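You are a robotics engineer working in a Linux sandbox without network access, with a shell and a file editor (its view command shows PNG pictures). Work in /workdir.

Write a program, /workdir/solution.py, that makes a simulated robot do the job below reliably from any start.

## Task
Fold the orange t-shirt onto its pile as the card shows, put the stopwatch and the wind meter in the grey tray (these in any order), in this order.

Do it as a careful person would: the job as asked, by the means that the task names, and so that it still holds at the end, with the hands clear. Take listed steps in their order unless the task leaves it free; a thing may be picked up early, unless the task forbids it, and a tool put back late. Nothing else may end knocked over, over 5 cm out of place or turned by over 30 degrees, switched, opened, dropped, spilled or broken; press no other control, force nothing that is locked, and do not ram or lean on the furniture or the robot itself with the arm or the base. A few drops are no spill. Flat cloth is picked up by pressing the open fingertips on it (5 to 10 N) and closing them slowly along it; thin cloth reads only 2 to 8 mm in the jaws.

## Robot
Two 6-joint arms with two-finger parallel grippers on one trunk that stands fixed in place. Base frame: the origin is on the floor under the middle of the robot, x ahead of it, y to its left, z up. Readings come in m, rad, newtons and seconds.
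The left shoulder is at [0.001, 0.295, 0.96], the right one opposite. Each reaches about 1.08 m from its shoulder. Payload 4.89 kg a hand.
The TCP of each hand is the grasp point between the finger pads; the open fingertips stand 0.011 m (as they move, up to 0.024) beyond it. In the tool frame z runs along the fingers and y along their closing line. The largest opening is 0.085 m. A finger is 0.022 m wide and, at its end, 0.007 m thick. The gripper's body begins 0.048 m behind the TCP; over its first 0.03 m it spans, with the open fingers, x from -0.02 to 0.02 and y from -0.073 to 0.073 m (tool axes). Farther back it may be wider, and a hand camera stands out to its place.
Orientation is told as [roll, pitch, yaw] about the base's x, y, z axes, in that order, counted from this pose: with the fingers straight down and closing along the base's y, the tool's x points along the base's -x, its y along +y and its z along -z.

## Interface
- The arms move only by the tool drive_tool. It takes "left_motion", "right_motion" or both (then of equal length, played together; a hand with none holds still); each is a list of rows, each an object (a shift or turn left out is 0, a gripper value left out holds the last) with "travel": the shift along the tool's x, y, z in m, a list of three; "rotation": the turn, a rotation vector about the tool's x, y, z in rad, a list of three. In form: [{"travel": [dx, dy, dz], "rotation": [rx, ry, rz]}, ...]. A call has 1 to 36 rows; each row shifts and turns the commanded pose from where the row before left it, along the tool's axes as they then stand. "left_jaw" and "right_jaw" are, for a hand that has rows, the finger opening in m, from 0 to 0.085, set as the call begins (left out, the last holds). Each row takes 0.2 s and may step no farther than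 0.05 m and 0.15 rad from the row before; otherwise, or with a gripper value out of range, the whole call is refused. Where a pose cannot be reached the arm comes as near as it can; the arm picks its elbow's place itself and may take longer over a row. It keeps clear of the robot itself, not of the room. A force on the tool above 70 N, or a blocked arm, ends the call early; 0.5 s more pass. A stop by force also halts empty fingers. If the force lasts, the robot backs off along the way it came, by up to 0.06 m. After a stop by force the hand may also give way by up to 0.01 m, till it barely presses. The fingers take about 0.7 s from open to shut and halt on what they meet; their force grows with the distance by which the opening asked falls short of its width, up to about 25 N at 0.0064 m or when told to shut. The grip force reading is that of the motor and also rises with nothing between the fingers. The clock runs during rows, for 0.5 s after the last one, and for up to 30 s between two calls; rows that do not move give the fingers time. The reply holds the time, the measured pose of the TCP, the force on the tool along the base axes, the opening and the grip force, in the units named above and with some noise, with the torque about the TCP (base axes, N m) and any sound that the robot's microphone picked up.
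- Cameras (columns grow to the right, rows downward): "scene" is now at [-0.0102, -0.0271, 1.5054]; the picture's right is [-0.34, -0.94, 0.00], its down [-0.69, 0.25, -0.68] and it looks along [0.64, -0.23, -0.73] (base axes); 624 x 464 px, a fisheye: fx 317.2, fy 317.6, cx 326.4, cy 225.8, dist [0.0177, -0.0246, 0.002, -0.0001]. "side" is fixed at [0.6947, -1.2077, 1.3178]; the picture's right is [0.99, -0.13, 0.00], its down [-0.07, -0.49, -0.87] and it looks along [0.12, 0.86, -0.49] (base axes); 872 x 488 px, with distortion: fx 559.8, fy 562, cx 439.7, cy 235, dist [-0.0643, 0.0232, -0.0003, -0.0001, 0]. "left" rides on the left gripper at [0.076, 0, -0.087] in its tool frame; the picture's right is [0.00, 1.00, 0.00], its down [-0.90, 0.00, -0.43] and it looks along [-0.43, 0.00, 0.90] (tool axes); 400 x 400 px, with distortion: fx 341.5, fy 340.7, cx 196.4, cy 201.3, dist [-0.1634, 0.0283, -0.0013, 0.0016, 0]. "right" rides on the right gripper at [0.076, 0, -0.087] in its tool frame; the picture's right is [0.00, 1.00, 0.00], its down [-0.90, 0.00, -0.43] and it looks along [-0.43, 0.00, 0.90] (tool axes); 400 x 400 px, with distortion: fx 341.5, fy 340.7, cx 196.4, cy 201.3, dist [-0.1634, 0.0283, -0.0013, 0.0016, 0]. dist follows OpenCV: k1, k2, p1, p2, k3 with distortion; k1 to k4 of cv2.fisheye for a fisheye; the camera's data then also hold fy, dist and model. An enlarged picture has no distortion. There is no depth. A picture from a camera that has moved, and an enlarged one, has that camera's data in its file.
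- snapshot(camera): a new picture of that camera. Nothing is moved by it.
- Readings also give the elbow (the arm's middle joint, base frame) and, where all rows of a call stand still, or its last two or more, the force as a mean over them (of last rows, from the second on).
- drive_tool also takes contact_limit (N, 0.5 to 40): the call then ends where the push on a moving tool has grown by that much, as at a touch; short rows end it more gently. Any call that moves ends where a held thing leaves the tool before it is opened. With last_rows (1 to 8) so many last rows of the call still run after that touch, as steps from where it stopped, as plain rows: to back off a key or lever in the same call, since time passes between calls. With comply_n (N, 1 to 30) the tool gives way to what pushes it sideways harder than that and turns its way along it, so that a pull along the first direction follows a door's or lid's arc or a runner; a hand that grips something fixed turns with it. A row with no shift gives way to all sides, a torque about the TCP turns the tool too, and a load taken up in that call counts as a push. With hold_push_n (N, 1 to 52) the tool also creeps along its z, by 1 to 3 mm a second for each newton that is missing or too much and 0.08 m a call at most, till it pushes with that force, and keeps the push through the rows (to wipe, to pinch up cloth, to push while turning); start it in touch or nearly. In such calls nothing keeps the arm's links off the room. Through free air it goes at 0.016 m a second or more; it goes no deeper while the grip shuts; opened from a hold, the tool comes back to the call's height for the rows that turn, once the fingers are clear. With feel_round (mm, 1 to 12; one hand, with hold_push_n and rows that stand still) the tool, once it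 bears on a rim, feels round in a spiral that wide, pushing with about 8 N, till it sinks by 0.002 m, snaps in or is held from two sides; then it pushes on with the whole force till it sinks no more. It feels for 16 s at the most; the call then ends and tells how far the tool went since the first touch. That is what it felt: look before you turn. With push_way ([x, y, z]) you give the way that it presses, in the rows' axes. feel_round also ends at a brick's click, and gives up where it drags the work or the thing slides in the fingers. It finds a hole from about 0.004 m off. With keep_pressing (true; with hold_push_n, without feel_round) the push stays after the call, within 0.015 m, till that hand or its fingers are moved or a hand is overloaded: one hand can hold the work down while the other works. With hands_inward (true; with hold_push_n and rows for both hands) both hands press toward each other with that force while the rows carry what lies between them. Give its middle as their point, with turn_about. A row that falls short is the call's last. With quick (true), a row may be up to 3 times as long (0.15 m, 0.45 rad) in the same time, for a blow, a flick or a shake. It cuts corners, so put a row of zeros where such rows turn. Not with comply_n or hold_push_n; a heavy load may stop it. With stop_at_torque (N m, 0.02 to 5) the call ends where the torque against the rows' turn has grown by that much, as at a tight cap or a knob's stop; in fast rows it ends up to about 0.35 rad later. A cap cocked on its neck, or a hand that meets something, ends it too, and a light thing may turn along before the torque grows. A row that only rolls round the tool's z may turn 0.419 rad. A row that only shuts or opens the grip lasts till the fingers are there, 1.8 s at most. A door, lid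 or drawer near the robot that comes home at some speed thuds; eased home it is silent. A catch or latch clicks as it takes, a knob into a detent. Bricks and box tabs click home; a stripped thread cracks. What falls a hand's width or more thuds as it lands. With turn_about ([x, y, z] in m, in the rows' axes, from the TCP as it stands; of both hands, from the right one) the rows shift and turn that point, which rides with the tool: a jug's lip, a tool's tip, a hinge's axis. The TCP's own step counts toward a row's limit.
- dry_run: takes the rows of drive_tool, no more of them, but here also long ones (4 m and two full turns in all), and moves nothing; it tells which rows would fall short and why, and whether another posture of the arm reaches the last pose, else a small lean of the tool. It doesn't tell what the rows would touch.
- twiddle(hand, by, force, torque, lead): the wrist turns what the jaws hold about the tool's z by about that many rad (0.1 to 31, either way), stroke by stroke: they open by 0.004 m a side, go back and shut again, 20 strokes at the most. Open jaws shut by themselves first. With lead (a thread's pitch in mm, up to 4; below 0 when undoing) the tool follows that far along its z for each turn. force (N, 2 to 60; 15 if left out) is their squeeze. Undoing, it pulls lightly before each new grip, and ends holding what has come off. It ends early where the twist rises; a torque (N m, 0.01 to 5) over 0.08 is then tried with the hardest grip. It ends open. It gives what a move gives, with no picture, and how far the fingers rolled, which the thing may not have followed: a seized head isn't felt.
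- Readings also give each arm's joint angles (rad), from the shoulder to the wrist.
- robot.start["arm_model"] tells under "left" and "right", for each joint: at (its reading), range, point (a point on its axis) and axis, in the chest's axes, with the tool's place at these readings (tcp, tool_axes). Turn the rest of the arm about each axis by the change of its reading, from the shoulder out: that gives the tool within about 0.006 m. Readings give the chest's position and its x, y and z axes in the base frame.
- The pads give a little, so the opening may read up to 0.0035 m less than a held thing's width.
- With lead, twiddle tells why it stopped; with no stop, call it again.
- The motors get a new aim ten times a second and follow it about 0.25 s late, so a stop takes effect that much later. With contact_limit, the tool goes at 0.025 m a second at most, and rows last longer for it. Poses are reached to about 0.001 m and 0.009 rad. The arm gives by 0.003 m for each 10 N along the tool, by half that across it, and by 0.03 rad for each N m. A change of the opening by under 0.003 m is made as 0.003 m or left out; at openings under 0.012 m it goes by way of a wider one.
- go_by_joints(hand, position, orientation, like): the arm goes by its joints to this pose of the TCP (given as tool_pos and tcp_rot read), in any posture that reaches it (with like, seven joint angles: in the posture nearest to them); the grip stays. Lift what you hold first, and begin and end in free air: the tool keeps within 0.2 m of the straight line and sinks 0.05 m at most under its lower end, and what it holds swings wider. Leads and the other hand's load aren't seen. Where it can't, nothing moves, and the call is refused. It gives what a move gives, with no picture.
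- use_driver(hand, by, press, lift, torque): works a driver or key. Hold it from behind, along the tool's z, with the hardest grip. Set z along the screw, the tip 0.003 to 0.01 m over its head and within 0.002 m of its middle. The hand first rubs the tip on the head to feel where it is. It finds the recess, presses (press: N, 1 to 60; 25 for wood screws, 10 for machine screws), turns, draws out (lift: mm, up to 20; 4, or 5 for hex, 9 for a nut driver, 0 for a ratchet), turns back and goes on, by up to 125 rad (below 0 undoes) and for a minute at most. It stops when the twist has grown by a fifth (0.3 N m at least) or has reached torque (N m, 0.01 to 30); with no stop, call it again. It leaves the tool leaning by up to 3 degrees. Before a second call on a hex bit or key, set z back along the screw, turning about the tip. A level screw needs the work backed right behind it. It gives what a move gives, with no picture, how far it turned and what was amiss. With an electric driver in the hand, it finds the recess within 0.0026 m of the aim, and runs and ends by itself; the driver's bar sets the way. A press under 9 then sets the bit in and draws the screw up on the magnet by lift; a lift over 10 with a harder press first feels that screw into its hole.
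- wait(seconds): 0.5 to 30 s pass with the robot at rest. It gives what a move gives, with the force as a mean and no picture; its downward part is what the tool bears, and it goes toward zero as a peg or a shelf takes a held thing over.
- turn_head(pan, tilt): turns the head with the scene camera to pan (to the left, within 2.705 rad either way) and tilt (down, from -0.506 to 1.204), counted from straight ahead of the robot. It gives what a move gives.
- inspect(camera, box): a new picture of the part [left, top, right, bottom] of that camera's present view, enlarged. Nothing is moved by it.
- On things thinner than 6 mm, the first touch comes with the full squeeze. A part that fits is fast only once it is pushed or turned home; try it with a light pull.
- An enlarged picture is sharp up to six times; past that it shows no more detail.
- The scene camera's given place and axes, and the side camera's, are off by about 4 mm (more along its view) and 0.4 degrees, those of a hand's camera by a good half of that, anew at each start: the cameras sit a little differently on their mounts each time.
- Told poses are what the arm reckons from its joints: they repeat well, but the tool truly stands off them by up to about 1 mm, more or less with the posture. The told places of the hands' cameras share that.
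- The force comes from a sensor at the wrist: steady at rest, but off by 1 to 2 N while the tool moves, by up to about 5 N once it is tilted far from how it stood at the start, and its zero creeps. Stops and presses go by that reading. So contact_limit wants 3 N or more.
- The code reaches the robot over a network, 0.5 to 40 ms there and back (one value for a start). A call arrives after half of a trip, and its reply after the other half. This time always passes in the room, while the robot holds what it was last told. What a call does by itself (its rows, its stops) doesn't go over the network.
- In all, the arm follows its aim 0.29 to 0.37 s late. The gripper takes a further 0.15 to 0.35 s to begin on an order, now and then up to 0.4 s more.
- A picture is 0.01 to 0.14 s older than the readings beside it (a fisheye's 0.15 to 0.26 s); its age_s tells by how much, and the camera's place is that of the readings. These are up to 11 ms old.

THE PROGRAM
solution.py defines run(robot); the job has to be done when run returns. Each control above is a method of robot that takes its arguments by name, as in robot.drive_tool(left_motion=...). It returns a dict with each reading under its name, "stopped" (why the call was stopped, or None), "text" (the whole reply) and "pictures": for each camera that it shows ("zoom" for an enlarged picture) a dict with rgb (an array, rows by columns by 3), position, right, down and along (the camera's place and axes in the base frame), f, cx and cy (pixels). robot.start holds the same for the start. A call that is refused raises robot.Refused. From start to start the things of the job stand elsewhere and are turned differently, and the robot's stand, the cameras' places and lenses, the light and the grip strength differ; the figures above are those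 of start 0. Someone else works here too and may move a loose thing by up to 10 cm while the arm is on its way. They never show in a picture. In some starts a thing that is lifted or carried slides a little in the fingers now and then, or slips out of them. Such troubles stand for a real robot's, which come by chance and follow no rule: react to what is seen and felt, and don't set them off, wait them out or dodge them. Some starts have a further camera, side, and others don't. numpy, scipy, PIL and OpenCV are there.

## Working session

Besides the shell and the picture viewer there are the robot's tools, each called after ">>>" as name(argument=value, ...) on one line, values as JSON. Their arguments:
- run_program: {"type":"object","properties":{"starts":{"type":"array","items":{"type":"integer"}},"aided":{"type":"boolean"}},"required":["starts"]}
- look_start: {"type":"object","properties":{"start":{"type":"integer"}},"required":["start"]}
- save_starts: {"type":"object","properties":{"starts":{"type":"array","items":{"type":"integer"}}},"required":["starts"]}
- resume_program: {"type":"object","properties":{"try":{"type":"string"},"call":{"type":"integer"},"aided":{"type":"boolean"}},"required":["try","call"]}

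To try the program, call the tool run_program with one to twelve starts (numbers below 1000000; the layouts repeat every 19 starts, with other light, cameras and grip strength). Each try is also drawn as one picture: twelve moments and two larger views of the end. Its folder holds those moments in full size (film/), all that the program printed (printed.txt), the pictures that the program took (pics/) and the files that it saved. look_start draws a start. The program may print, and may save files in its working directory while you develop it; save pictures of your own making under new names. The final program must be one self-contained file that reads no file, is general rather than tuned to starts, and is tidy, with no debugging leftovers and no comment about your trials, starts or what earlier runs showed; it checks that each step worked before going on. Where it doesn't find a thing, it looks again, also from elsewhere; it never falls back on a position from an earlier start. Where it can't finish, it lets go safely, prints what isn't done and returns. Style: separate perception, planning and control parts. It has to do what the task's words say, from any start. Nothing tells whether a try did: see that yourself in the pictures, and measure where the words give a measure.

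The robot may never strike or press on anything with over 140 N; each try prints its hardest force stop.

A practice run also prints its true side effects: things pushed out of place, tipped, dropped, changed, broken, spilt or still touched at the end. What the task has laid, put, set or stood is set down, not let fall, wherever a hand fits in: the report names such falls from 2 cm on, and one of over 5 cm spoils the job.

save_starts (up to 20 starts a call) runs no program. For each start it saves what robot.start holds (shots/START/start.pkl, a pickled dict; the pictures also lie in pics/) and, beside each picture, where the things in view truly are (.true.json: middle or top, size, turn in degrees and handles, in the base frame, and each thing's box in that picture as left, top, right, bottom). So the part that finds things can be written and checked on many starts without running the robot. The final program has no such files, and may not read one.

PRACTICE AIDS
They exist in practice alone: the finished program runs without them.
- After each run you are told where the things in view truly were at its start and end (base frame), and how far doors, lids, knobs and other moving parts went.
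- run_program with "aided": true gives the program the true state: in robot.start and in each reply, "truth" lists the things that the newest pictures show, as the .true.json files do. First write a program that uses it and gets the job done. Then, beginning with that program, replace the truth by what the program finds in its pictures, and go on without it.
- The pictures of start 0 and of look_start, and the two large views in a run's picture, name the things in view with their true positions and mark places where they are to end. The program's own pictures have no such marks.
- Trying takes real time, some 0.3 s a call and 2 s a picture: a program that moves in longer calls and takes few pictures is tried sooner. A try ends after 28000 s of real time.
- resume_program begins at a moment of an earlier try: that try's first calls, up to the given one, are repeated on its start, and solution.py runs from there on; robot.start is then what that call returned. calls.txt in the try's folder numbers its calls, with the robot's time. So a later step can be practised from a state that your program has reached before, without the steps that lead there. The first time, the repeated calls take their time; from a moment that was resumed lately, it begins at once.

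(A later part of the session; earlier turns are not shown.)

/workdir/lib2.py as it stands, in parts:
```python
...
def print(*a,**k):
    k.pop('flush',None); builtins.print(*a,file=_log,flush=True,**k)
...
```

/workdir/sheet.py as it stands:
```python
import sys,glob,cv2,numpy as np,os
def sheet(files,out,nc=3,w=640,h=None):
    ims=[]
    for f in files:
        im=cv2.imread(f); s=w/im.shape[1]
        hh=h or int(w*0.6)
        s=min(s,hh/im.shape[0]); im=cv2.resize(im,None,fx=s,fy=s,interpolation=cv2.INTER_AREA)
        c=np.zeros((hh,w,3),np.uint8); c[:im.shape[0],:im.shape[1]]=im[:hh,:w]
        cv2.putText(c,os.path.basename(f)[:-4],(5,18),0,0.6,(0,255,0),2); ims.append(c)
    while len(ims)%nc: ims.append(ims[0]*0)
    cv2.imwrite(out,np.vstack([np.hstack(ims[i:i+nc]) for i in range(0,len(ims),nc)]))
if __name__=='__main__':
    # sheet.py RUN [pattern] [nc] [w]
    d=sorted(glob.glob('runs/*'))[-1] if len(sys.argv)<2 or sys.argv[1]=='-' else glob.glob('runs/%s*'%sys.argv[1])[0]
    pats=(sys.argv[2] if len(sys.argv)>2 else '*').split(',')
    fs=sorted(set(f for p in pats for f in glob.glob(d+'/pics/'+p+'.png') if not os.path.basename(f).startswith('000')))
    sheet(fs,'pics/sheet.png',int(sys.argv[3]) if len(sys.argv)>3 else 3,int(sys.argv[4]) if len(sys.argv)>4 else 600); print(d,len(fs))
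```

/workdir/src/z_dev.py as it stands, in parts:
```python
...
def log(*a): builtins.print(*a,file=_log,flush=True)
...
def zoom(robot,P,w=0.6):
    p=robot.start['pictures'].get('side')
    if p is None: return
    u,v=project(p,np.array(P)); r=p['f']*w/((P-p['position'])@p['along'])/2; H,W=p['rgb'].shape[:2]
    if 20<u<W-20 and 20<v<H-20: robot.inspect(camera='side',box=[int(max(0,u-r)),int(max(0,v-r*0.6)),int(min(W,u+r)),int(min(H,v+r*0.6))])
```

>>> run_program(starts=[0,1,2,3,4,6,8,13,11], aided=true)

```text
start 0: the program ran to its end; ended at 113 s after 44 calls; force stops 0; side effects: none; picture: runs/010_start0/film.png
truly, at the start (base frame, m): orange t-shirt middle [0.869, -0.23, 0.742], its own corners (two of the hem, then the upper outer ends) [[0.609, -0.047, 0.742], [0.609, -0.412, 0.743], [0.996, -0.504, 0.743], [0.996, 0.045, 0.743]], the middle of its top edge [1.093, -0.23, 0.742], 100% lying open; stopwatch middle [0.806, -0.457, 0.749], turned -58.0 degrees; grey tray top [0.738, 0.119, 0.744], turned -106.0 degrees; wind meter middle [0.794, -0.681, 0.749], turned 108.0 degrees; open day tray middle [0.738, 0.119, 0.752], turned -106.0 degrees; folded orange t-shirt middle [0.97, 0.178, 0.771], turned -89.0 degrees
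truly, at the end (base frame, m): orange t-shirt middle [0.979, 0.171, 0.803], its own corners (two of the hem, then the upper outer ends) [[1.014, 0.186, 0.783], [0.956, 0.169, 0.787], [1.067, 0.133, 0.782], [1.032, 0.166, 0.807]], the middle of its top edge [1.046, 0.162, 0.791], 24% lying open; stopwatch middle [0.676, -0.7, 0.749], turned -146.0 degrees; grey tray top [0.738, 0.119, 0.744], turned -106.0 degrees; wind meter middle [0.794, -0.681, 0.749], turned 108.0 degrees; folded orange t-shirt middle [0.97, 0.178, 0.771], turned -89.0 degrees; folded orange t-shirt middle [0.978, 0.182, 0.75], turned -91.0 degrees; swash plate middle [0.995, 0.355, 0.749], turned -90.0 degrees; bearing block middle [0.925, 0.385, 0.746], turned -90.0 degrees; blue tool box lid middle [1.273, 0.205, 1.01], turned to -0.0 degrees (shut 0.0, open 100.0); shaft collar middle [0.99, 0.435, 0.747], turned -90.0 degrees; open day tray middle [0.738, 0.119, 0.752], turned -106.0 degrees; rotor head middle [1.08, 0.42, 0.755], turned -90.0 degrees; blue tool box middle [1.281, 0.202, 0.855], turned 65.0 degrees; spare receiver pack middle [0.19, -0.67, 0.74], turned 5.0 degrees
truly, parts that move: blue tool box lid turns from 0 (shut) to 100 (open) degrees: -0 at the start, -0 to -0 on the way, -0 at the end; blue tool box latch turns from 0 (shut) to 80 (open) degrees: -0 at the start, -0 to -0 on the way, -0 at the end

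start 1: the program ran to its end; ended at 108 s after 45 calls; force stops 0; side effects: none; picture: runs/010_start1/film.png
truly, at the start (base frame, m): orange t-shirt middle [0.869, -0.23, 0.742], its own corners (two of the hem, then the upper outer ends) [[0.609, -0.047, 0.742], [0.609, -0.412, 0.743], [0.996, -0.504, 0.743], [0.996, 0.045, 0.743]], the middle of its top edge [1.093, -0.23, 0.742], 100% lying open; stopwatch middle [0.835, -0.533, 0.749], turned -12.0 degrees; grey tray top [0.694, 0.09, 0.744], turned -89.0 degrees; wind meter middle [0.733, -0.642, 0.749], turned -81.0 degrees; open day tray middle [0.694, 0.09, 0.752], turned -89.0 degrees
truly, at the end (base frame, m): orange t-shirt middle [0.977, 0.178, 0.808], its own corners (two of the hem, then the upper outer ends) [[1.006, 0.226, 0.787], [0.958, 0.19, 0.783], [1.043, 0.141, 0.782], [1.048, 0.219, 0.782]], the middle of its top edge [1.061, 0.155, 0.793], 22% lying open; stopwatch middle [0.878, -0.68, 0.749], turned -94.0 degrees; grey tray top [0.694, 0.09, 0.744], turned -89.0 degrees; wind meter middle [0.733, -0.642, 0.749], turned -81.0 degrees; folded orange t-shirt middle [0.97, 0.178, 0.771], turned -89.0 degrees; folded orange t-shirt middle [0.978, 0.182, 0.75], turned -91.0 degrees; swash plate middle [0.995, 0.355, 0.749], turned -90.0 degrees; bearing block middle [0.925, 0.385, 0.746], turned -90.0 degrees; blue tool box lid middle [1.273, 0.205, 1.01], turned to -0.0 degrees (shut 0.0, open 100.0); shaft collar middle [0.99, 0.435, 0.747], turned -90.0 degrees; rotor head middle [1.08, 0.42, 0.755], turned -90.0 degrees; open day tray middle [0.694, 0.09, 0.752], turned -89.0 degrees; blue tool box middle [1.281, 0.202, 0.855], turned 65.0 degrees; spare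 receiver pack middle [0.19, -0.67, 0.74], turned 5.0 degrees
truly, parts that move: blue tool box lid turns from 0 (shut) to 100 (open) degrees: -0 at the start, -0 to -0 on the way, -0 at the end

start 2: the program ran to its end; ended at 114 s after 45 calls; force stops 0; side effects: none; picture: runs/010_start2/film.png
truly, at the start (base frame, m): orange t-shirt middle [0.869, -0.23, 0.742], its own corners (two of the hem, then the upper outer ends) [[0.609, -0.047, 0.742], [0.609, -0.412, 0.743], [0.996, -0.504, 0.743], [0.996, 0.045, 0.743]], the middle of its top edge [1.093, -0.23, 0.742], 100% lying open; stopwatch middle [0.724, -0.572, 0.749], turned -121.0 degrees; grey tray top [0.717, 0.093, 0.744], turned -94.0 degrees; wind meter middle [0.878, -0.605, 0.749], turned 12.0 degrees; open day tray middle [0.717, 0.093, 0.752], turned -94.0 degrees; folded orange t-shirt middle [0.97, 0.178, 0.771], turned -89.0 degrees; folded orange t-shirt middle [0.978, 0.182, 0.75], turned -91.0 degrees
truly, at the end (base frame, m): orange t-shirt middle [0.976, 0.18, 0.803], its own corners (two of the hem, then the upper outer ends) [[1.061, 0.22, 0.783], [0.963, 0.156, 0.782], [1.047, 0.106, 0.782], [1.089, 0.269, 0.772]], the middle of its top edge [1.047, 0.143, 0.813], 23% lying open; stopwatch middle [0.668, -0.572, 0.749], turned -124.0 degrees; grey tray top [0.717, 0.093, 0.744], turned -94.0 degrees; wind meter middle [0.878, -0.605, 0.749], turned 12.0 degrees; folded orange t-shirt middle [0.97, 0.178, 0.771], turned -89.0 degrees; folded orange t-shirt middle [0.978, 0.182, 0.75], turned -91.0 degrees; swash plate middle [0.995, 0.355, 0.749], turned -90.0 degrees; bearing block middle [0.925, 0.385, 0.746], turned -90.0 degrees; blue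 tool box lid middle [1.273, 0.205, 1.01], turned to -0.0 degrees (shut 0.0, open 100.0); shaft collar middle [0.99, 0.435, 0.747], turned -90.0 degrees; rotor head middle [1.08, 0.42, 0.755], turned -90.0 degrees; open day tray middle [0.717, 0.093, 0.752], turned -94.0 degrees; blue tool box middle [1.281, 0.202, 0.855], turned 65.0 degrees; spare receiver pack middle [0.19, -0.67, 0.74], turned 5.0 degrees
truly, parts that move: blue tool box lid turns from 0 (shut) to 100 (open) degrees: -0 at the start, -0 to -0 on the way, -0 at the end; blue tool box latch turns from 0 (shut) to 80 (open) degrees: -0 at the start, -0 to -0 on the way, -0 at the end

start 3: the program ran to its end; ended at 116 s after 44 calls; force stops 0; side effects: none; picture: runs/010_start3/film.png
truly, at the start (base frame, m): orange t-shirt middle [0.869, -0.23, 0.742], its own corners (two of the hem, then the upper outer ends) [[0.609, -0.047, 0.742], [0.609, -0.412, 0.743], [0.996, -0.504, 0.743], [0.996, 0.045, 0.743]], the middle of its top edge [1.093, -0.23, 0.742], 100% lying open; stopwatch middle [0.833, -0.492, 0.749], turned -64.0 degrees; grey tray top [0.709, 0.115, 0.744], turned -72.0 degrees; wind meter middle [0.894, -0.649, 0.749], turned 110.0 degrees; open day tray middle [0.709, 0.115, 0.752], turned -72.0 degrees
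truly, at the end (base frame, m): orange t-shirt middle [0.988, 0.179, 0.807], its own corners (two of the hem, then the upper outer ends) [[1.034, 0.24, 0.783], [0.968, 0.159, 0.783], [1.051, 0.178, 0.782], [1.058, 0.178, 0.802]], the middle of its top edge [1.072, 0.178, 0.784], 22% lying open; stopwatch middle [0.678, -0.701, 0.749], turned -150.0 degrees; grey tray top [0.709, 0.115, 0.744], turned -72.0 degrees; wind meter middle [0.894, -0.649, 0.749], turned 110.0 degrees; folded orange t-shirt middle [0.97, 0.178, 0.771], turned -89.0 degrees; folded orange t-shirt middle [0.978, 0.182, 0.75], turned -91.0 degrees; swash plate middle [0.995, 0.355, 0.749], turned -90.0 degrees; bearing block middle [0.925, 0.385, 0.746], turned -90.0 degrees; blue tool box lid middle [1.273, 0.205, 1.01], turned to -0.0 degrees (shut 0.0, open 100.0); shaft collar middle [0.99, 0.435, 0.747], turned -90.0 degrees; rotor head middle [1.08, 0.42, 0.755], turned -90.0 degrees; open day tray middle [0.709, 0.115, 0.752], turned -72.0 degrees; blue tool box middle [1.281, 0.202, 0.855], turned 65.0 degrees; spare receiver pack middle [0.19, -0.67, 0.74], turned 5.0 degrees
truly, parts that move: blue tool box lid turns from 0 (shut) to 100 (open) degrees: -0 at the start, -0 to -0 on the way, -0 at the end; blue tool box latch turns from 0 (shut) to 80 (open) degrees: -0 at the start, -0 to -0 on the way, -0 at the end

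start 4: the program ran to its end; ended at 123 s after 49 calls; force stops 0; side effects: none; picture: runs/010_start4/film.png
truly, at the start (base frame, m): orange t-shirt middle [0.869, -0.28, 0.742], its own corners (two of the hem, then the upper outer ends) [[0.609, -0.097, 0.742], [0.61, -0.462, 0.743], [0.996, -0.554, 0.743], [0.996, -0.005, 0.743]], the middle of its top edge [1.093, -0.28, 0.742], 100% lying open; stopwatch middle [0.759, -0.508, 0.749], turned -118.0 degrees; grey tray top [0.698, 0.044, 0.744], turned -93.0 degrees; wind meter middle [0.833, -0.644, 0.749], turned 173.0 degrees; open day tray middle [0.698, 0.044, 0.752], turned -93.0 degrees
truly, at the end (base frame, m): orange t-shirt middle [0.967, 0.128, 0.799], its own corners (two of the hem, then the upper outer ends) [[1.062, 0.172, 0.783], [1.004, 0.104, 0.783], [1.001, 0.056, 0.782], [1.025, 0.221, 0.783]], the middle of its top edge [1.037, 0.121, 0.794], 27% lying open; stopwatch middle [0.679, -0.75, 0.749], turned 159.0 degrees; grey tray top [0.698, 0.044, 0.744], turned -93.0 degrees; wind meter middle [0.879, -0.731, 0.749], turned 180.0 degrees; folded orange t-shirt middle [0.97, 0.128, 0.771], turned -89.0 degrees; folded orange t-shirt middle [0.978, 0.132, 0.75], turned -91.0 degrees; swash plate middle [0.995, 0.305, 0.749], turned -90.0 degrees; bearing block middle [0.925, 0.335, 0.746], turned -90.0 degrees; blue tool box lid middle [1.273, 0.155, 1.01], turned to -0.0 degrees (shut 0.0, open 100.0); shaft collar middle [0.99, 0.385, 0.747], turned -90.0 degrees; rotor head middle [1.08, 0.37, 0.755], turned -90.0 degrees; open day tray middle [0.698, 0.044, 0.752], turned -93.0 degrees; blue tool box middle [1.281, 0.152, 0.855], turned 65.0 degrees
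truly, parts that move: blue tool box lid turns from 0 (shut) to 100 (open) degrees: -0 at the start, -0 to -0 on the way, -0 at the end; blue tool box latch turns from 0 (shut) to 80 (open) degrees: -0 at the start, -0 to -0 on the way, -0 at the end

start 6: the program ran to its end; ended at 25 s after 7 calls; force stops 0; side effects: none; picture: runs/010_start6/film.png
truly, at the start (base frame, m): orange t-shirt middle [0.869, -0.33, 0.742], its own corners (two of the hem, then the upper outer ends) [[0.609, -0.147, 0.742], [0.61, -0.512, 0.743], [0.996, -0.604, 0.743], [0.996, -0.055, 0.743]], the middle of its top edge [1.093, -0.33, 0.742], 100% lying open; stopwatch middle [0.822, -0.599, 0.749], turned -54.0 degrees; grey tray top [0.715, -0.002, 0.744], turned -88.0 degrees; wind meter middle [0.693, -0.597, 0.749], turned 92.0 degrees; open day tray middle [0.715, -0.002, 0.752], turned -88.0 degrees; folded orange t-shirt middle [0.97, 0.078, 0.771], turned -89.0 degrees; folded orange t-shirt middle [0.978, 0.082, 0.75], turned -91.0 degrees
truly, at the end (base frame, m): orange t-shirt middle [0.869, -0.33, 0.742], its own corners (two of the hem, then the upper outer ends) [[0.609, -0.147, 0.742], [0.61, -0.512, 0.743], [0.996, -0.604, 0.743], [0.996, -0.055, 0.743]], the middle of its top edge [1.093, -0.33, 0.742], 100% lying open; stopwatch middle [0.892, -0.786, 0.749], turned -110.0 degrees; grey tray top [0.715, -0.002, 0.744], turned -88.0 degrees; wind meter middle [0.679, -0.8, 0.749], turned 180.0 degrees; open day tray middle [0.715, -0.002, 0.752], turned -88.0 degrees; folded orange t-shirt middle [0.97, 0.078, 0.771], turned -89.0 degrees; folded orange t-shirt middle [0.978, 0.082, 0.75], turned -91.0 degrees

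start 8: the program ran to its end; ended at 9 s after 3 calls; force stops 0; side effects: club meter was dropped, not set down; wind meter was let fall 7 cm into its place; picture: runs/010_start8/film.png
truly, at the start (base frame, m): orange t-shirt middle [0.706, 0.523, 0.742], its own corners (two of the hem, then the upper outer ends) [[0.394, 0.468, 0.742], [0.652, 0.21, 0.743], [0.99, 0.418, 0.743], [0.602, 0.806, 0.743]], the middle of its top edge [0.865, 0.681, 0.742], 100% lying open; stopwatch middle [0.801, 0.263, 0.749], turned -46.0 degrees; grey tray top [0.351, 0.669, 0.744], turned -49.0 degrees; wind meter middle [0.847, 0.154, 0.749], turned 101.0 degrees; spare servo pack middle [0.445, -0.361, 0.74], turned 39.0 degrees; open day tray middle [0.351, 0.669, 0.752], turned -49.0 degrees; spare receiver pack middle [0.537, -0.269, 0.74], turned 50.0 degrees; folded orange t-shirt middle [0.49, 0.882, 0.771], turned -44.0 degrees
truly, at the end (base frame, m): orange t-shirt middle [0.706, 0.523, 0.742], its own corners (two of the hem, then the upper outer ends) [[0.394, 0.468, 0.742], [0.652, 0.21, 0.743], [0.99, 0.418, 0.743], [0.602, 0.806, 0.743]], the middle of its top edge [0.865, 0.681, 0.742], 100% lying open; stopwatch middle [0.801, 0.263, 0.749], turned -46.0 degrees; grey tray top [0.351, 0.669, 0.744], turned -49.0 degrees; wind meter middle [0.841, 0.121, 0.749], turned 111.0 degrees; spare servo pack middle [0.445, -0.361, 0.74], turned 39.0 degrees; spare receiver pack middle [0.537, -0.269, 0.74], turned 50.0 degrees

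start 13: the program ran to its end; ended at 121 s after 43 calls; force stops 0; side effects: none; picture: runs/010_start13/film.png
truly, at the start (base frame, m): orange t-shirt middle [0.742, 0.487, 0.742], its own corners (two of the hem, then the upper outer ends) [[0.429, 0.433, 0.742], [0.687, 0.175, 0.743], [1.026, 0.383, 0.743], [0.637, 0.771, 0.743]], the middle of its top edge [0.9, 0.646, 0.742], 100% lying open; stopwatch middle [0.875, 0.29, 0.749], turned -65.0 degrees; grey tray top [0.398, 0.585, 0.744], turned -43.0 degrees; wind meter middle [0.992, 0.259, 0.749], turned 40.0 degrees; open day tray middle [0.398, 0.585, 0.752], turned -43.0 degrees; spare receiver pack middle [0.573, -0.304, 0.74], turned 50.0 degrees
truly, at the end (base frame, m): orange t-shirt middle [0.532, 0.863, 0.805], its own corners (two of the hem, then the upper outer ends) [[0.541, 0.875, 0.783], [0.569, 0.867, 0.783], [0.603, 0.925, 0.799], [0.556, 1.0, 0.758]], the middle of its top edge [0.578, 0.884, 0.806], 23% lying open; stopwatch middle [0.224, 0.709, 0.749], turned -103.0 degrees; grey tray top [0.398, 0.585, 0.744], turned -43.0 degrees; wind meter middle [0.992, 0.259, 0.749], turned 40.0 degrees; folded orange t-shirt middle [0.525, 0.846, 0.771], turned -44.0 degrees; folded orange t-shirt middle [0.528, 0.856, 0.75], turned -46.0 degrees; blue tool box lid middle [0.72, 1.08, 1.01], turned to -0.0 degrees (shut 0.0, open 100.0); swash plate middle [0.417, 0.99, 0.749], turned -45.0 degrees; blue tool box middle [0.728, 1.083, 0.855], turned 110.0 degrees; bearing block middle [0.346, 0.962, 0.746], turned -45.0 degrees; open day tray middle [0.398, 0.585, 0.752], turned -43.0 degrees; rotor head middle [0.431, 1.096, 0.755], turned -45.0 degrees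; spare servo pack middle [0.481, -0.396, 0.74], turned 39.0 degrees
truly, parts that move: blue tool box lid turns from 0 (shut) to 100 (open) degrees: -0 at the start, -0 to -0 on the way, -0 at the end

start 11: the program ran to its end; ended at 50 s after 18 calls; force stops 0; side effects: none; picture: runs/010_start11/film.png
truly, at the start (base frame, m): orange t-shirt middle [0.706, 0.523, 0.742], its own corners (two of the hem, then the upper outer ends) [[0.394, 0.468, 0.742], [0.652, 0.21, 0.743], [0.99, 0.418, 0.743], [0.602, 0.806, 0.743]], the middle of its top edge [0.865, 0.681, 0.742], 100% lying open; stopwatch middle [0.982, 0.229, 0.749], turned 21.0 degrees; grey tray top [0.347, 0.62, 0.744], turned -45.0 degrees; wind meter middle [0.889, 0.19, 0.749], turned -137.0 degrees; open day tray middle [0.347, 0.62, 0.752], turned -45.0 degrees; spare servo pack middle [0.445, -0.361, 0.74], turned 39.0 degrees; spare receiver pack middle [0.537, -0.269, 0.74], turned 50.0 degrees; folded orange t-shirt middle [0.49, 0.882, 0.771], turned -44.0 degrees; folded orange t-shirt middle [0.493, 0.891, 0.75], turned -46.0 degrees
truly, at the end (base frame, m): orange t-shirt middle [0.605, 0.379, 0.746], its own corners (two of the hem, then the upper outer ends) [[0.756, 0.166, 0.742], [0.785, 0.197, 0.742], [0.465, 0.421, 0.741], [0.566, 0.513, 0.748]], the middle of its top edge [0.463, 0.546, 0.742], 51% lying open; stopwatch middle [0.982, 0.229, 0.749], turned 21.0 degrees; grey tray top [0.347, 0.62, 0.744], turned -45.0 degrees; wind meter middle [0.192, 0.744, 0.749], turned -135.0 degrees; open day tray middle [0.347, 0.62, 0.752], turned -45.0 degrees; spare receiver pack middle [0.537, -0.269, 0.74], turned 50.0 degrees; folded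 orange t-shirt middle [0.49, 0.882, 0.771], turned -44.0 degrees; folded orange t-shirt middle [0.493, 0.891, 0.75], turned -46.0 degrees
```

```bash
cd /workdir; cat > rep.sh <<'E'
r=$1; shift
for k in "$@"; do echo == $k $(grep -E "^set_jaws<pinch" runs/${r}_start$k/log.txt | grep -oE "\|[lr] |op [0-9.]+" | tr -d '|\n' | sed 's/op /=/g;s/ //g;s/\([lr]\)=/ \1=/g'); grep -E "^([A-Z]{4,} |Trouble|[A-Za-z]*Error|[0-9]+ )" runs/${r}_start$k/log.txt | grep -v ^PLAN | cut -c1-220;  grep -E "stopped'|short" runs/${r}_start$k/log.txt | sed 's/F\[[^]]*\]//g' | cut -c1-230; done
E
sh rep.sh 010 0 1 2 3 4 6 8 13 11
python3 -c "
from sheet import sheet
sheet([f'runs/010_start{k}/m_{i}.png' for i in (1,2,3) for k in (0,1,2,3,4,13) ],'/tmp/s1.png',6,330,330)"
```

```text
== 0 l=0.0056 r=0.0032 l=0.0056 r=0.0051
0 (0, 0, 0.03, 0)
STRIP L 0.483 W 0.189 [-0.001  0.005] turn 0.5 [(-0.092, 0.101), (-0.089, 0.102), (-0.089, 0.103), (-0.088, 0.101), (-0.085, 0.101)]
PACKET L 0.238 W 0.224 [-0.002 -0.008] turn -2.0
== 1 l=0.0032 r=0.0032 l=0.0044 r=0.0056
1 (0.02, 0, 0.03, 0.02)
STRIP L 0.496 W 0.197 [-0.001  0.002] turn 0.5 [(-0.096, 0.102), (-0.095, 0.102), (-0.095, 0.104), (-0.092, 0.102), (-0.089, 0.102)]
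PACKET L 0.238 W 0.225 [-0.001 -0.002] turn -2.8
== 2 l=0.0055 r=0.0036 l=0.0031 r=0.0029
2 (0, 0.02, 0.04, 0.02)
STRIP L 0.479 W 0.195 [0.002 0.021] turn 0.2 [(-0.077, 0.12), (-0.076, 0.12), (-0.076, 0.121), (-0.075, 0.119), (-0.07, 0.121)]
PACKET L 0.243 W 0.254 [0.004 0.002] turn -2.0
== 3 l=0.0048 r=0.0044 l=0.0060 r=0.0048
3 (0.02, 0.02, 0.025, 0)
STRIP L 0.468 W 0.202 [0.001 0.016] turn 1.5 [(-0.081, 0.117), (-0.083, 0.12), (-0.08, 0.124), (-0.077, 0.125), (-0.068, 0.122)]
PACKET L 0.238 W 0.232 [-0.002 -0.014] turn 5.0
== 4 l=0.0040 r=0.0036 l=0.0040 r=0.0029
4 (0.02, 0.04, 0.03, 0.03)
STRIP L 0.483 W 0.188 [0.004 0.044] turn 1.0 [(-0.05, 0.141), (-0.049, 0.141), (-0.047, 0.142), (-0.045, 0.142), (-0.042, 0.147)]
PACKET L 0.235 W 0.253 [0.006 0.01 ] turn -1.0
== 6
6 (0.04, 0.02, 0.03, 0)
travel<shift_thing t=24.6 r=43 |r [0.879, -0.779, 0.825]  op 0.0060 g 0 [('stopped', 'stopped in row 15 (right hand): the held thing left the tool; the commanded pose is now the measured one')]
== 8
8 (0, 0, 0.03, 0.02)
travel<shift_thing t=9.3 r=15 |l [0.837, 0.232, 0.869]  op 0.0000 g 18 [('stopped', 'stopped in row 5 (left hand): the held thing left the tool; the commanded pose is now the measured one')]
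== 13 l=0.0036 r=0.0036 l=0.0032 r=0.0040
13 (0.02, 0.02, 0.03, 0)
STRIP L 0.491 W 0.190 [0.003 0.022] turn 0.5 [(-0.081, 0.122), (-0.077, 0.12), (-0.071, 0.119), (-0.07, 0.118), (-0.066, 0.123)]
PACKET L 0.237 W 0.255 [0.008 0.01 ] turn -2.0
== 11 l=0.0053 r=0.0035
11 (0, 0.02, 0.04, 0.03)
STRIP L 0.148 W 0.155 [0.345 0.023] turn 0.0 []
```

View /tmp/s1.png

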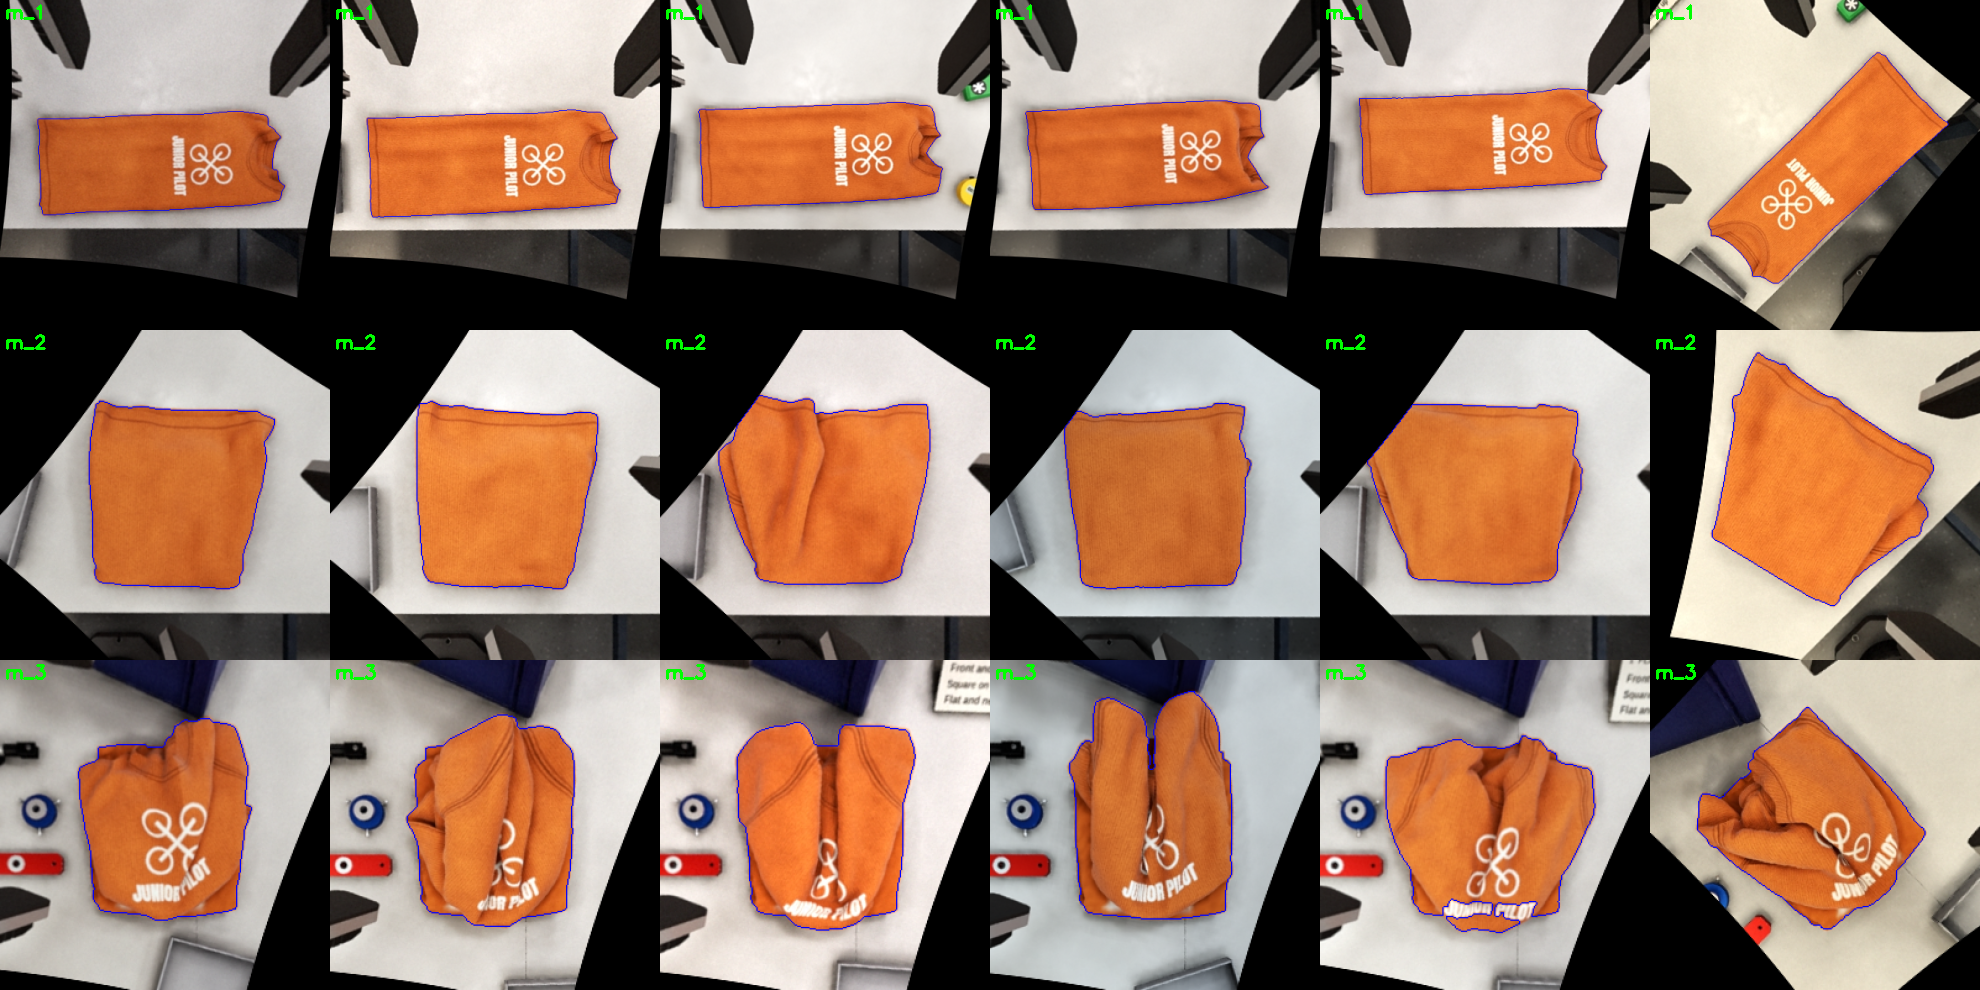

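```bash
cd /workdir && python3 -c "
from sheet import sheet; import glob
fs=[]
for k in (1,3,13):
    f=sorted(glob.glob(f'runs/010_start{k}/pics/*zoom.png'))
    fs+=f[:3]+f[3:7]+f[:0]
    print(len(f))
    while len(fs)%7: fs.append(f[-1])
import numpy as np
fs=np.array(fs).reshape(-1,7).T.ravel().tolist()
sheet(fs,'/tmp/s1.png',3,520,290)"; tail -5 runs/010_start11/log.txt | cut -c1-200; sed -n '/PLAN/,$p' runs/010_start11/log.txt | cut -c1-170 | head -16
```

```text
7
7
7
    ~~~~~~~~~~~^^^^^^^^^^^^^^^^^^^^^^^^^^^^^^^^^^^^^^^^^^^^^^^^^^^^^^^^^^
  File "solution.py", line 636, in travel
    raise Trouble("the arms are in each other's way")
<run_path>.Trouble: the arms are in each other's way

PLAN cost 0.43 slack -0.000 {'right': 1, 'left': -1} right cpu 3.6
travel<pinch t=26.6 r=46 |l [0.768, 0.728, 0.781] F[0.8, -0.7, -0.2] op 0.0364 g 0 |r [0.465, 0.426, 0.783] F[-0.2, 0.3, -0.1] op 0.0360 g 0 
pinch<pinch_both t=27.5 r=54 |l [0.768, 0.729, 0.767] F[0.0, -0.7, 0.8] op 0.0364 g 0 |r [0.465, 0.426, 0.768] F[-0.3, -0.2, 2.7] op 0.0360 g 0 
set_jaws<pinch t=33.4 r=162 |l [0.769, 0.729, 0.768] F[-1.1, -0.3, 5.2] op 0.0053 g 4 |r [0.465, 0.425, 0.768] F[0.1, -0.4, 6.4] op 0.0035 g 36 
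main<run t=39.0 r=261 |r [0.703, 0.143, 1.152] F[-1.2, 1.2, -0.1] op 0.0035 g 35 |l [0.413, 0.462, 1.157] F[1.4, -0.7, -0.5] op 0.0035 g 36 
main<run t=42.1 r=327 |r [0.843, 0.275, 0.942] F[-1.7, 1.5, 0.5] op 0.0032 g 36 |l [0.564, 0.602, 0.95] F[0.9, 0.2, -0.7] op 0.0035 g 36 
main<run t=44.4 r=381 |r [0.762, 0.199, 0.835] F[-1.5, 1.5, 0.7] op 0.0032 g 36 |l [0.472, 0.517, 0.838] F[0.7, 0.0, -0.8] op 0.0035 g 36 
main<run t=46.4 r=436 |r [0.691, 0.133, 0.774] F[-1.3, 1.5, 0.5] op 0.0032 g 36 |l [0.41, 0.459, 0.785] F[1.0, -1.0, -1.0] op 0.0032 g 36 
set_jaws<main t=47.7 r=459 |l [0.41, 0.46, 0.785] F[1.0, -0.6, -1.0] op 0.0185 g 0 |r [0.691, 0.133, 0.774] F[-1.2, 1.3, 0.8] op 0.0185 g 0 
main<run t=48.6 r=471 |r [0.679, 0.12, 0.775] F[-1.3, 0.8, 0.1] op 0.0185 g 0 |l [0.41, 0.459, 0.785] F[0.8, -0.7, -1.0] op 0.0185 g 0 
travel<look t=50.2 r=483 |l [0.41, 0.459, 0.788] F[0.7, -0.3, -1.3] op 0.0851 g 0 
STRIP L 0.148 W 0.155 [0.345 0.023] turn 0.0 []
PLAN cost 98.26 slack -0.032 {'left': -1, 'right': -1} right cpu 1.2
Traceback (most recent call last):
  File "solution.py", line 753, in run
    try: main(robot)
```

View /tmp/s1.png

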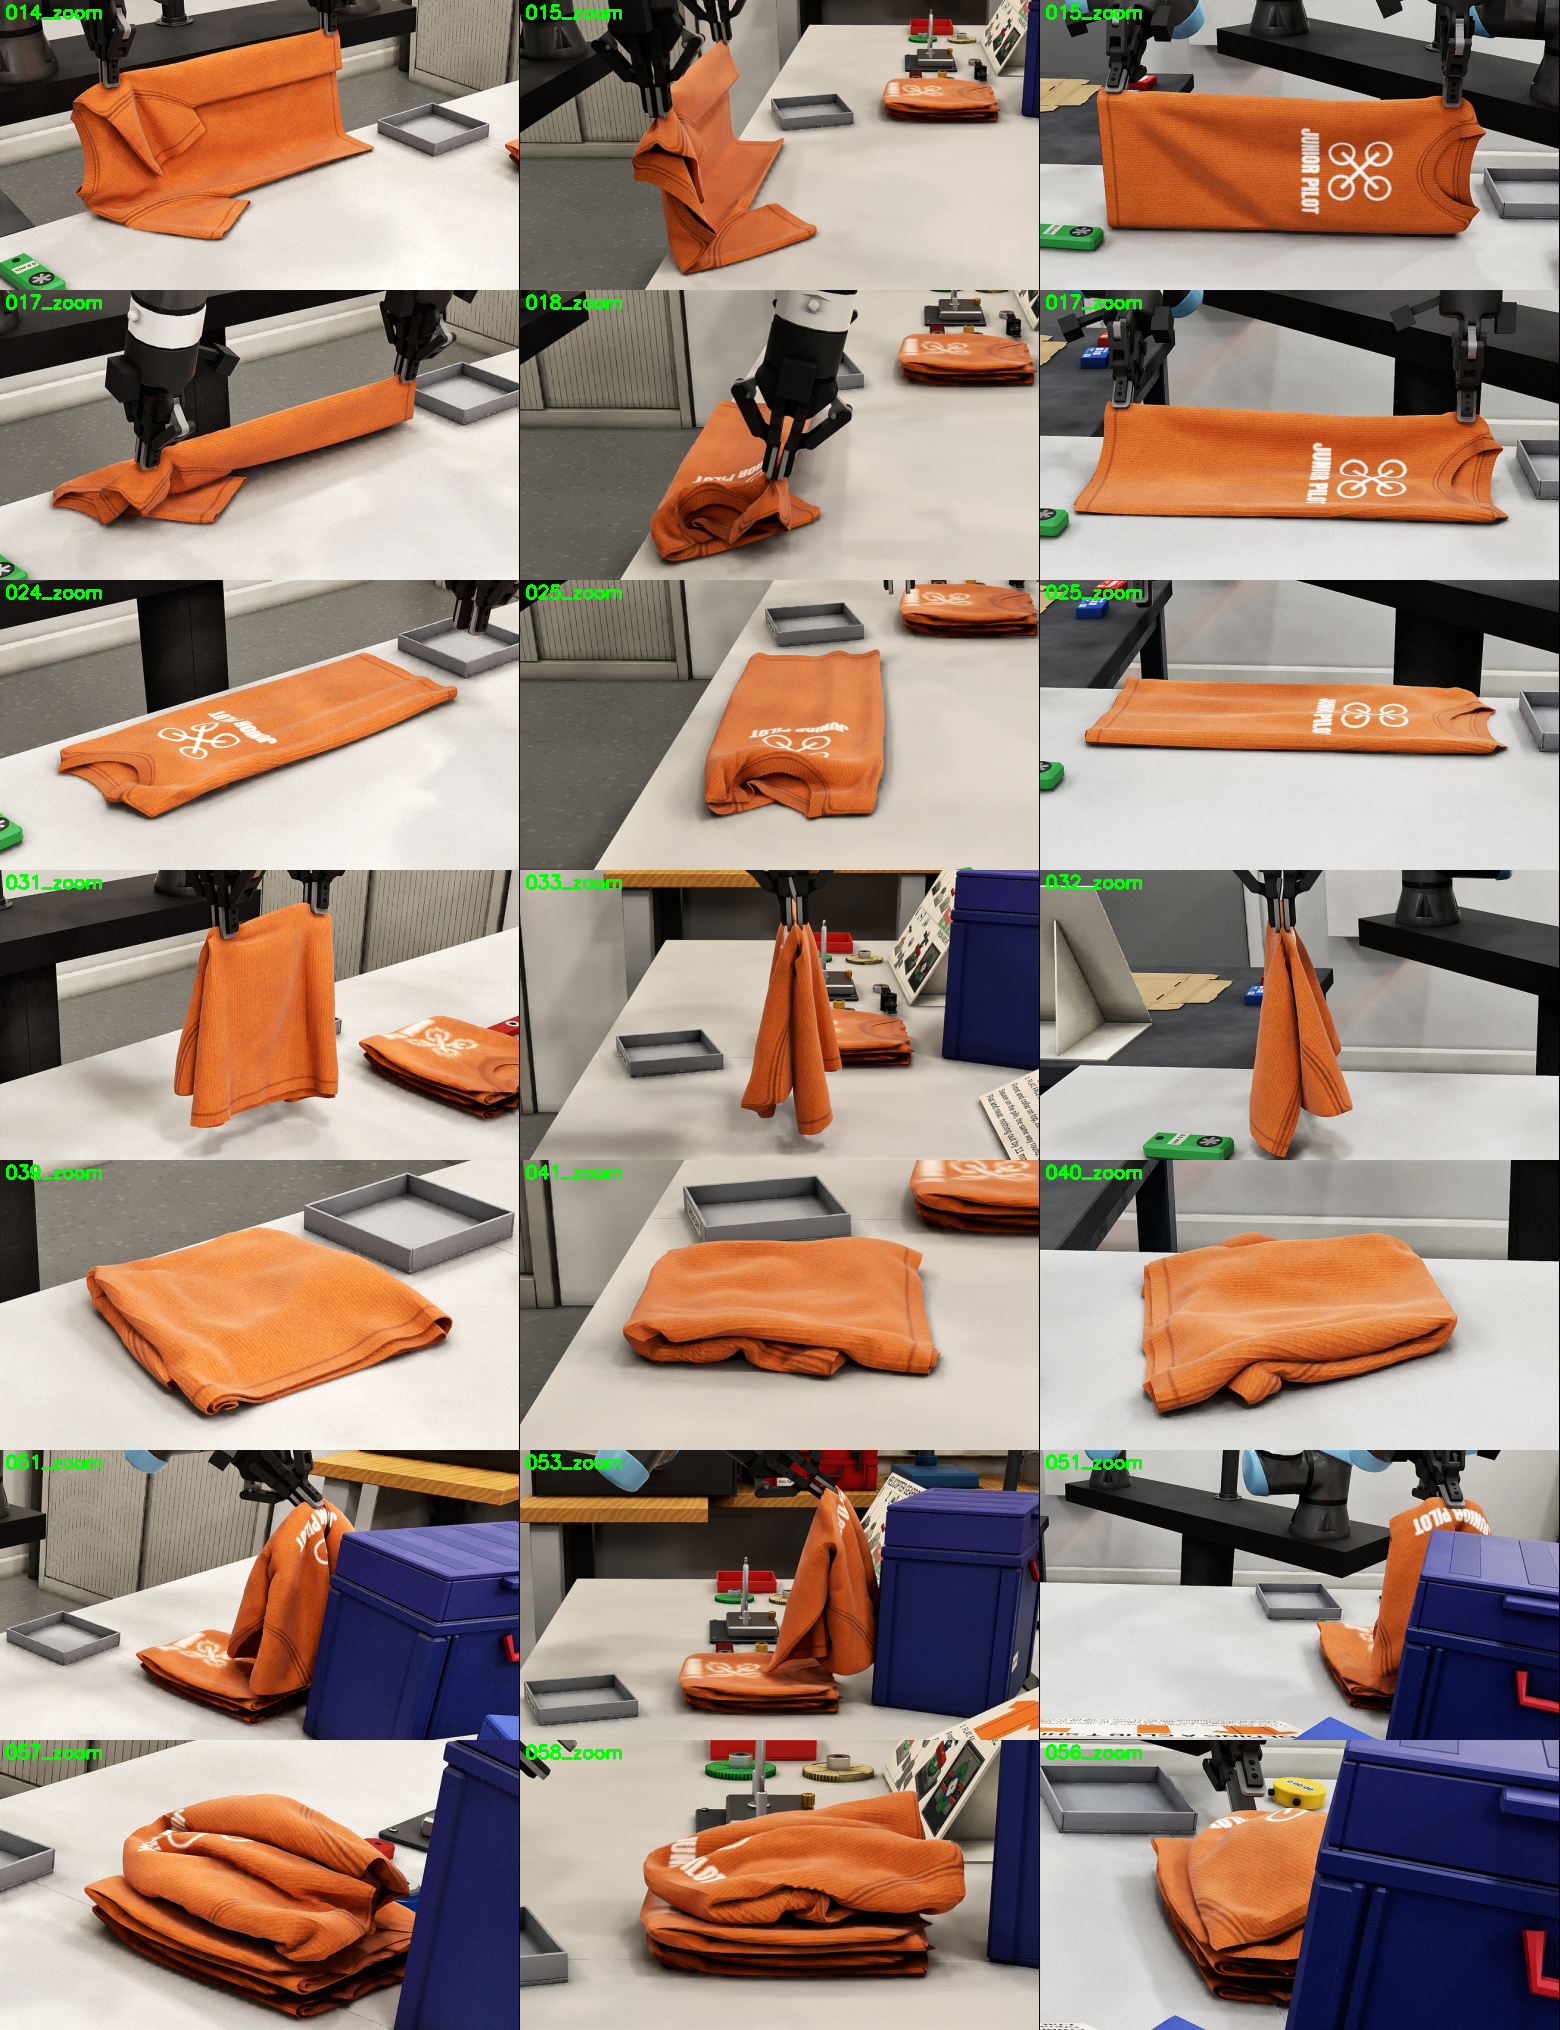

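```bash
cd /workdir && for r in 009_start0 009_start2 009_start4 009_start13 009_start11 010_start0 010_start1 010_start3 010_start13; do echo $r $(sed -n '/PACKET/,$p' runs/$r/log.txt | grep -oE "\|l [^|]*" | grep -oE "op [0-9.]+" | tr '\n' ' '); done; tail -8 runs/010_start11/calls.txt | cut -c1-250; ls runs/010_start3/film
python3 -c "
from sheet import sheet; import glob
fs=[]
for r in ('009_start13','009_start11','009_start17','010_start0','010_start2','010_start4'):
    f=sorted(glob.glob(f'runs/{r}/pics/*zoom.png'))
    fs+=[f[-3],f[-1]] if r<'010' else f[-2:]
sheet(fs,'/tmp/s1.png',4,480,290)"
```

```text
009_start0 op 0.0504 op 0.0504 op 0.0333 op 0.0189 op 0.0077 op 0.0067 op 0.0064 op 0.0064 op 0.0064 op 0.0253 op 0.0253 op 0.0851
009_start2 op 0.0497 op 0.0487 op 0.0288 op 0.0139 op 0.0055 op 0.0065 op 0.0060 op 0.0060 op 0.0060 op 0.0247 op 0.0247 op 0.0852
009_start4 op 0.0496 op 0.0492 op 0.0304 op 0.0156 op 0.0048 op 0.0048 op 0.0043 op 0.0043 op 0.0043 op 0.0252 op 0.0252 op 0.0852
009_start13 op 0.0500 op 0.0500 op 0.0332 op 0.0184 op 0.0040 op 0.0040 op 0.0036 op 0.0036 op 0.0036 op 0.0036 op 0.0248 op 0.0248 op 0.0852
009_start11 op 0.0500 op 0.0500 op 0.0333 op 0.0203 op 0.0046 op 0.0038 op 0.0035 op 0.0035 op 0.0035 op 0.0035 op 0.0245 op 0.0245 op 0.0851
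010_start0 op 0.0504 op 0.0504 op 0.0333 op 0.0203 op 0.0040 op 0.0040 op 0.0040 op 0.0040 op 0.0040 op 0.0248 op 0.0248 op 0.0851
010_start1 op 0.0500 op 0.0500 op 0.0328 op 0.0201 op 0.0041 op 0.0041 op 0.0041 op 0.0041 op 0.0036 op 0.0036 op 0.0248 op 0.0248 op 0.0852
010_start3 op 0.0500 op 0.0500 op 0.0328 op 0.0200 op 0.0040 op 0.0040 op 0.0040 op 0.0040 op 0.0040 op 0.0248 op 0.0248 op 0.0852
010_start13 op 0.0500 op 0.0500 op 0.0332 op 0.0200 op 0.0040 op 0.0036 op 0.0036 op 0.0036 op 0.0256 op 0.0256 op 0.0852
11 44.4 s drive_tool
12 44.5 s inspect
13 46.4 s drive_tool
14 47.7 s drive_tool
15 48.6 s drive_tool
16 50.2 s drive_tool
17 50.3 s snapshot
18 50.3 s inspect
00_0s.png
01_11s.png
02_20s.png
03_32s.png
04_43s.png
05_56s.png
06_68s.png
07_74s.png
08_87s.png
09_103s.png
10_109s.png
11_116s.png
```

View /tmp/s1.png

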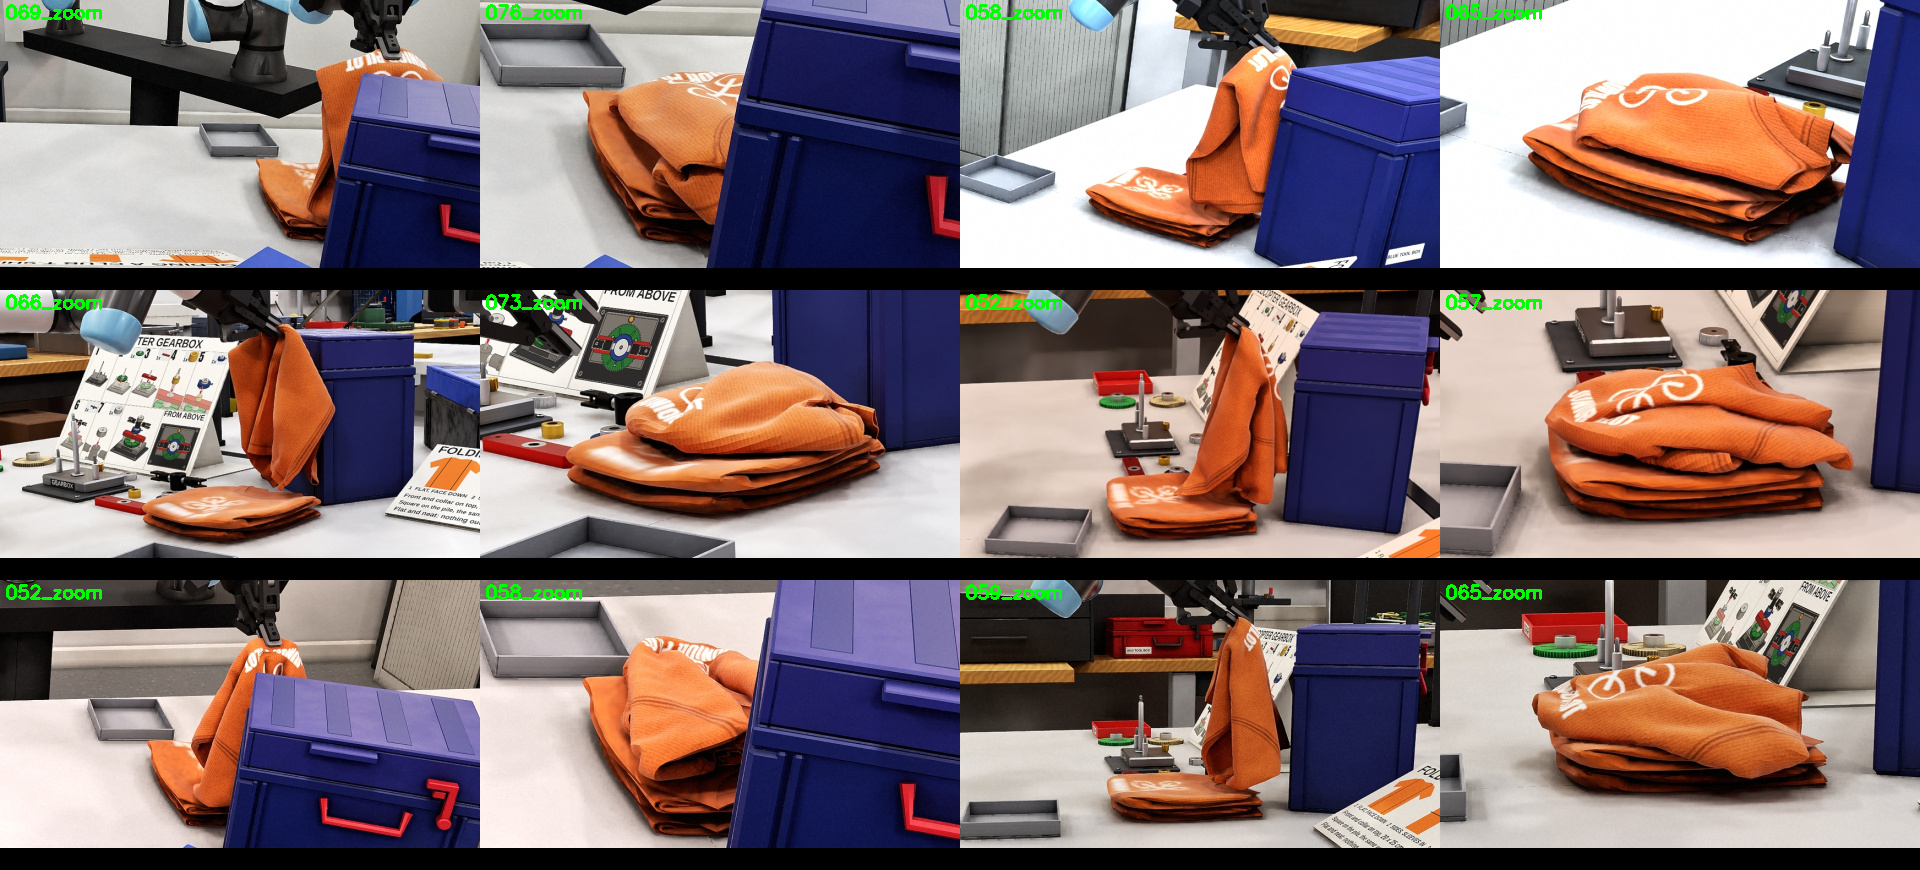

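```bash
cd /workdir && python3 - <<'E'
import cv2,numpy as np
fs=['009_start2/pics/064','010_start2/pics/052','009_start4/pics/060','010_start4/pics/059','009_start0/pics/060','010_start0/pics/052']
o=[]
for f in fs:
    im=cv2.imread(f'runs/{f}_zoom.png'); H,W=im.shape[:2]; c=im[:int(H*0.75),int(W*0.35):int(W*0.8)]; o.append(cv2.resize(c,(480,450)))
cv2.imwrite('/tmp/s1.png',np.vstack([np.hstack(o[0::2]),np.hstack(o[1::2])])); print(im.shape)
E
```

```text
(487, 872, 3)
```

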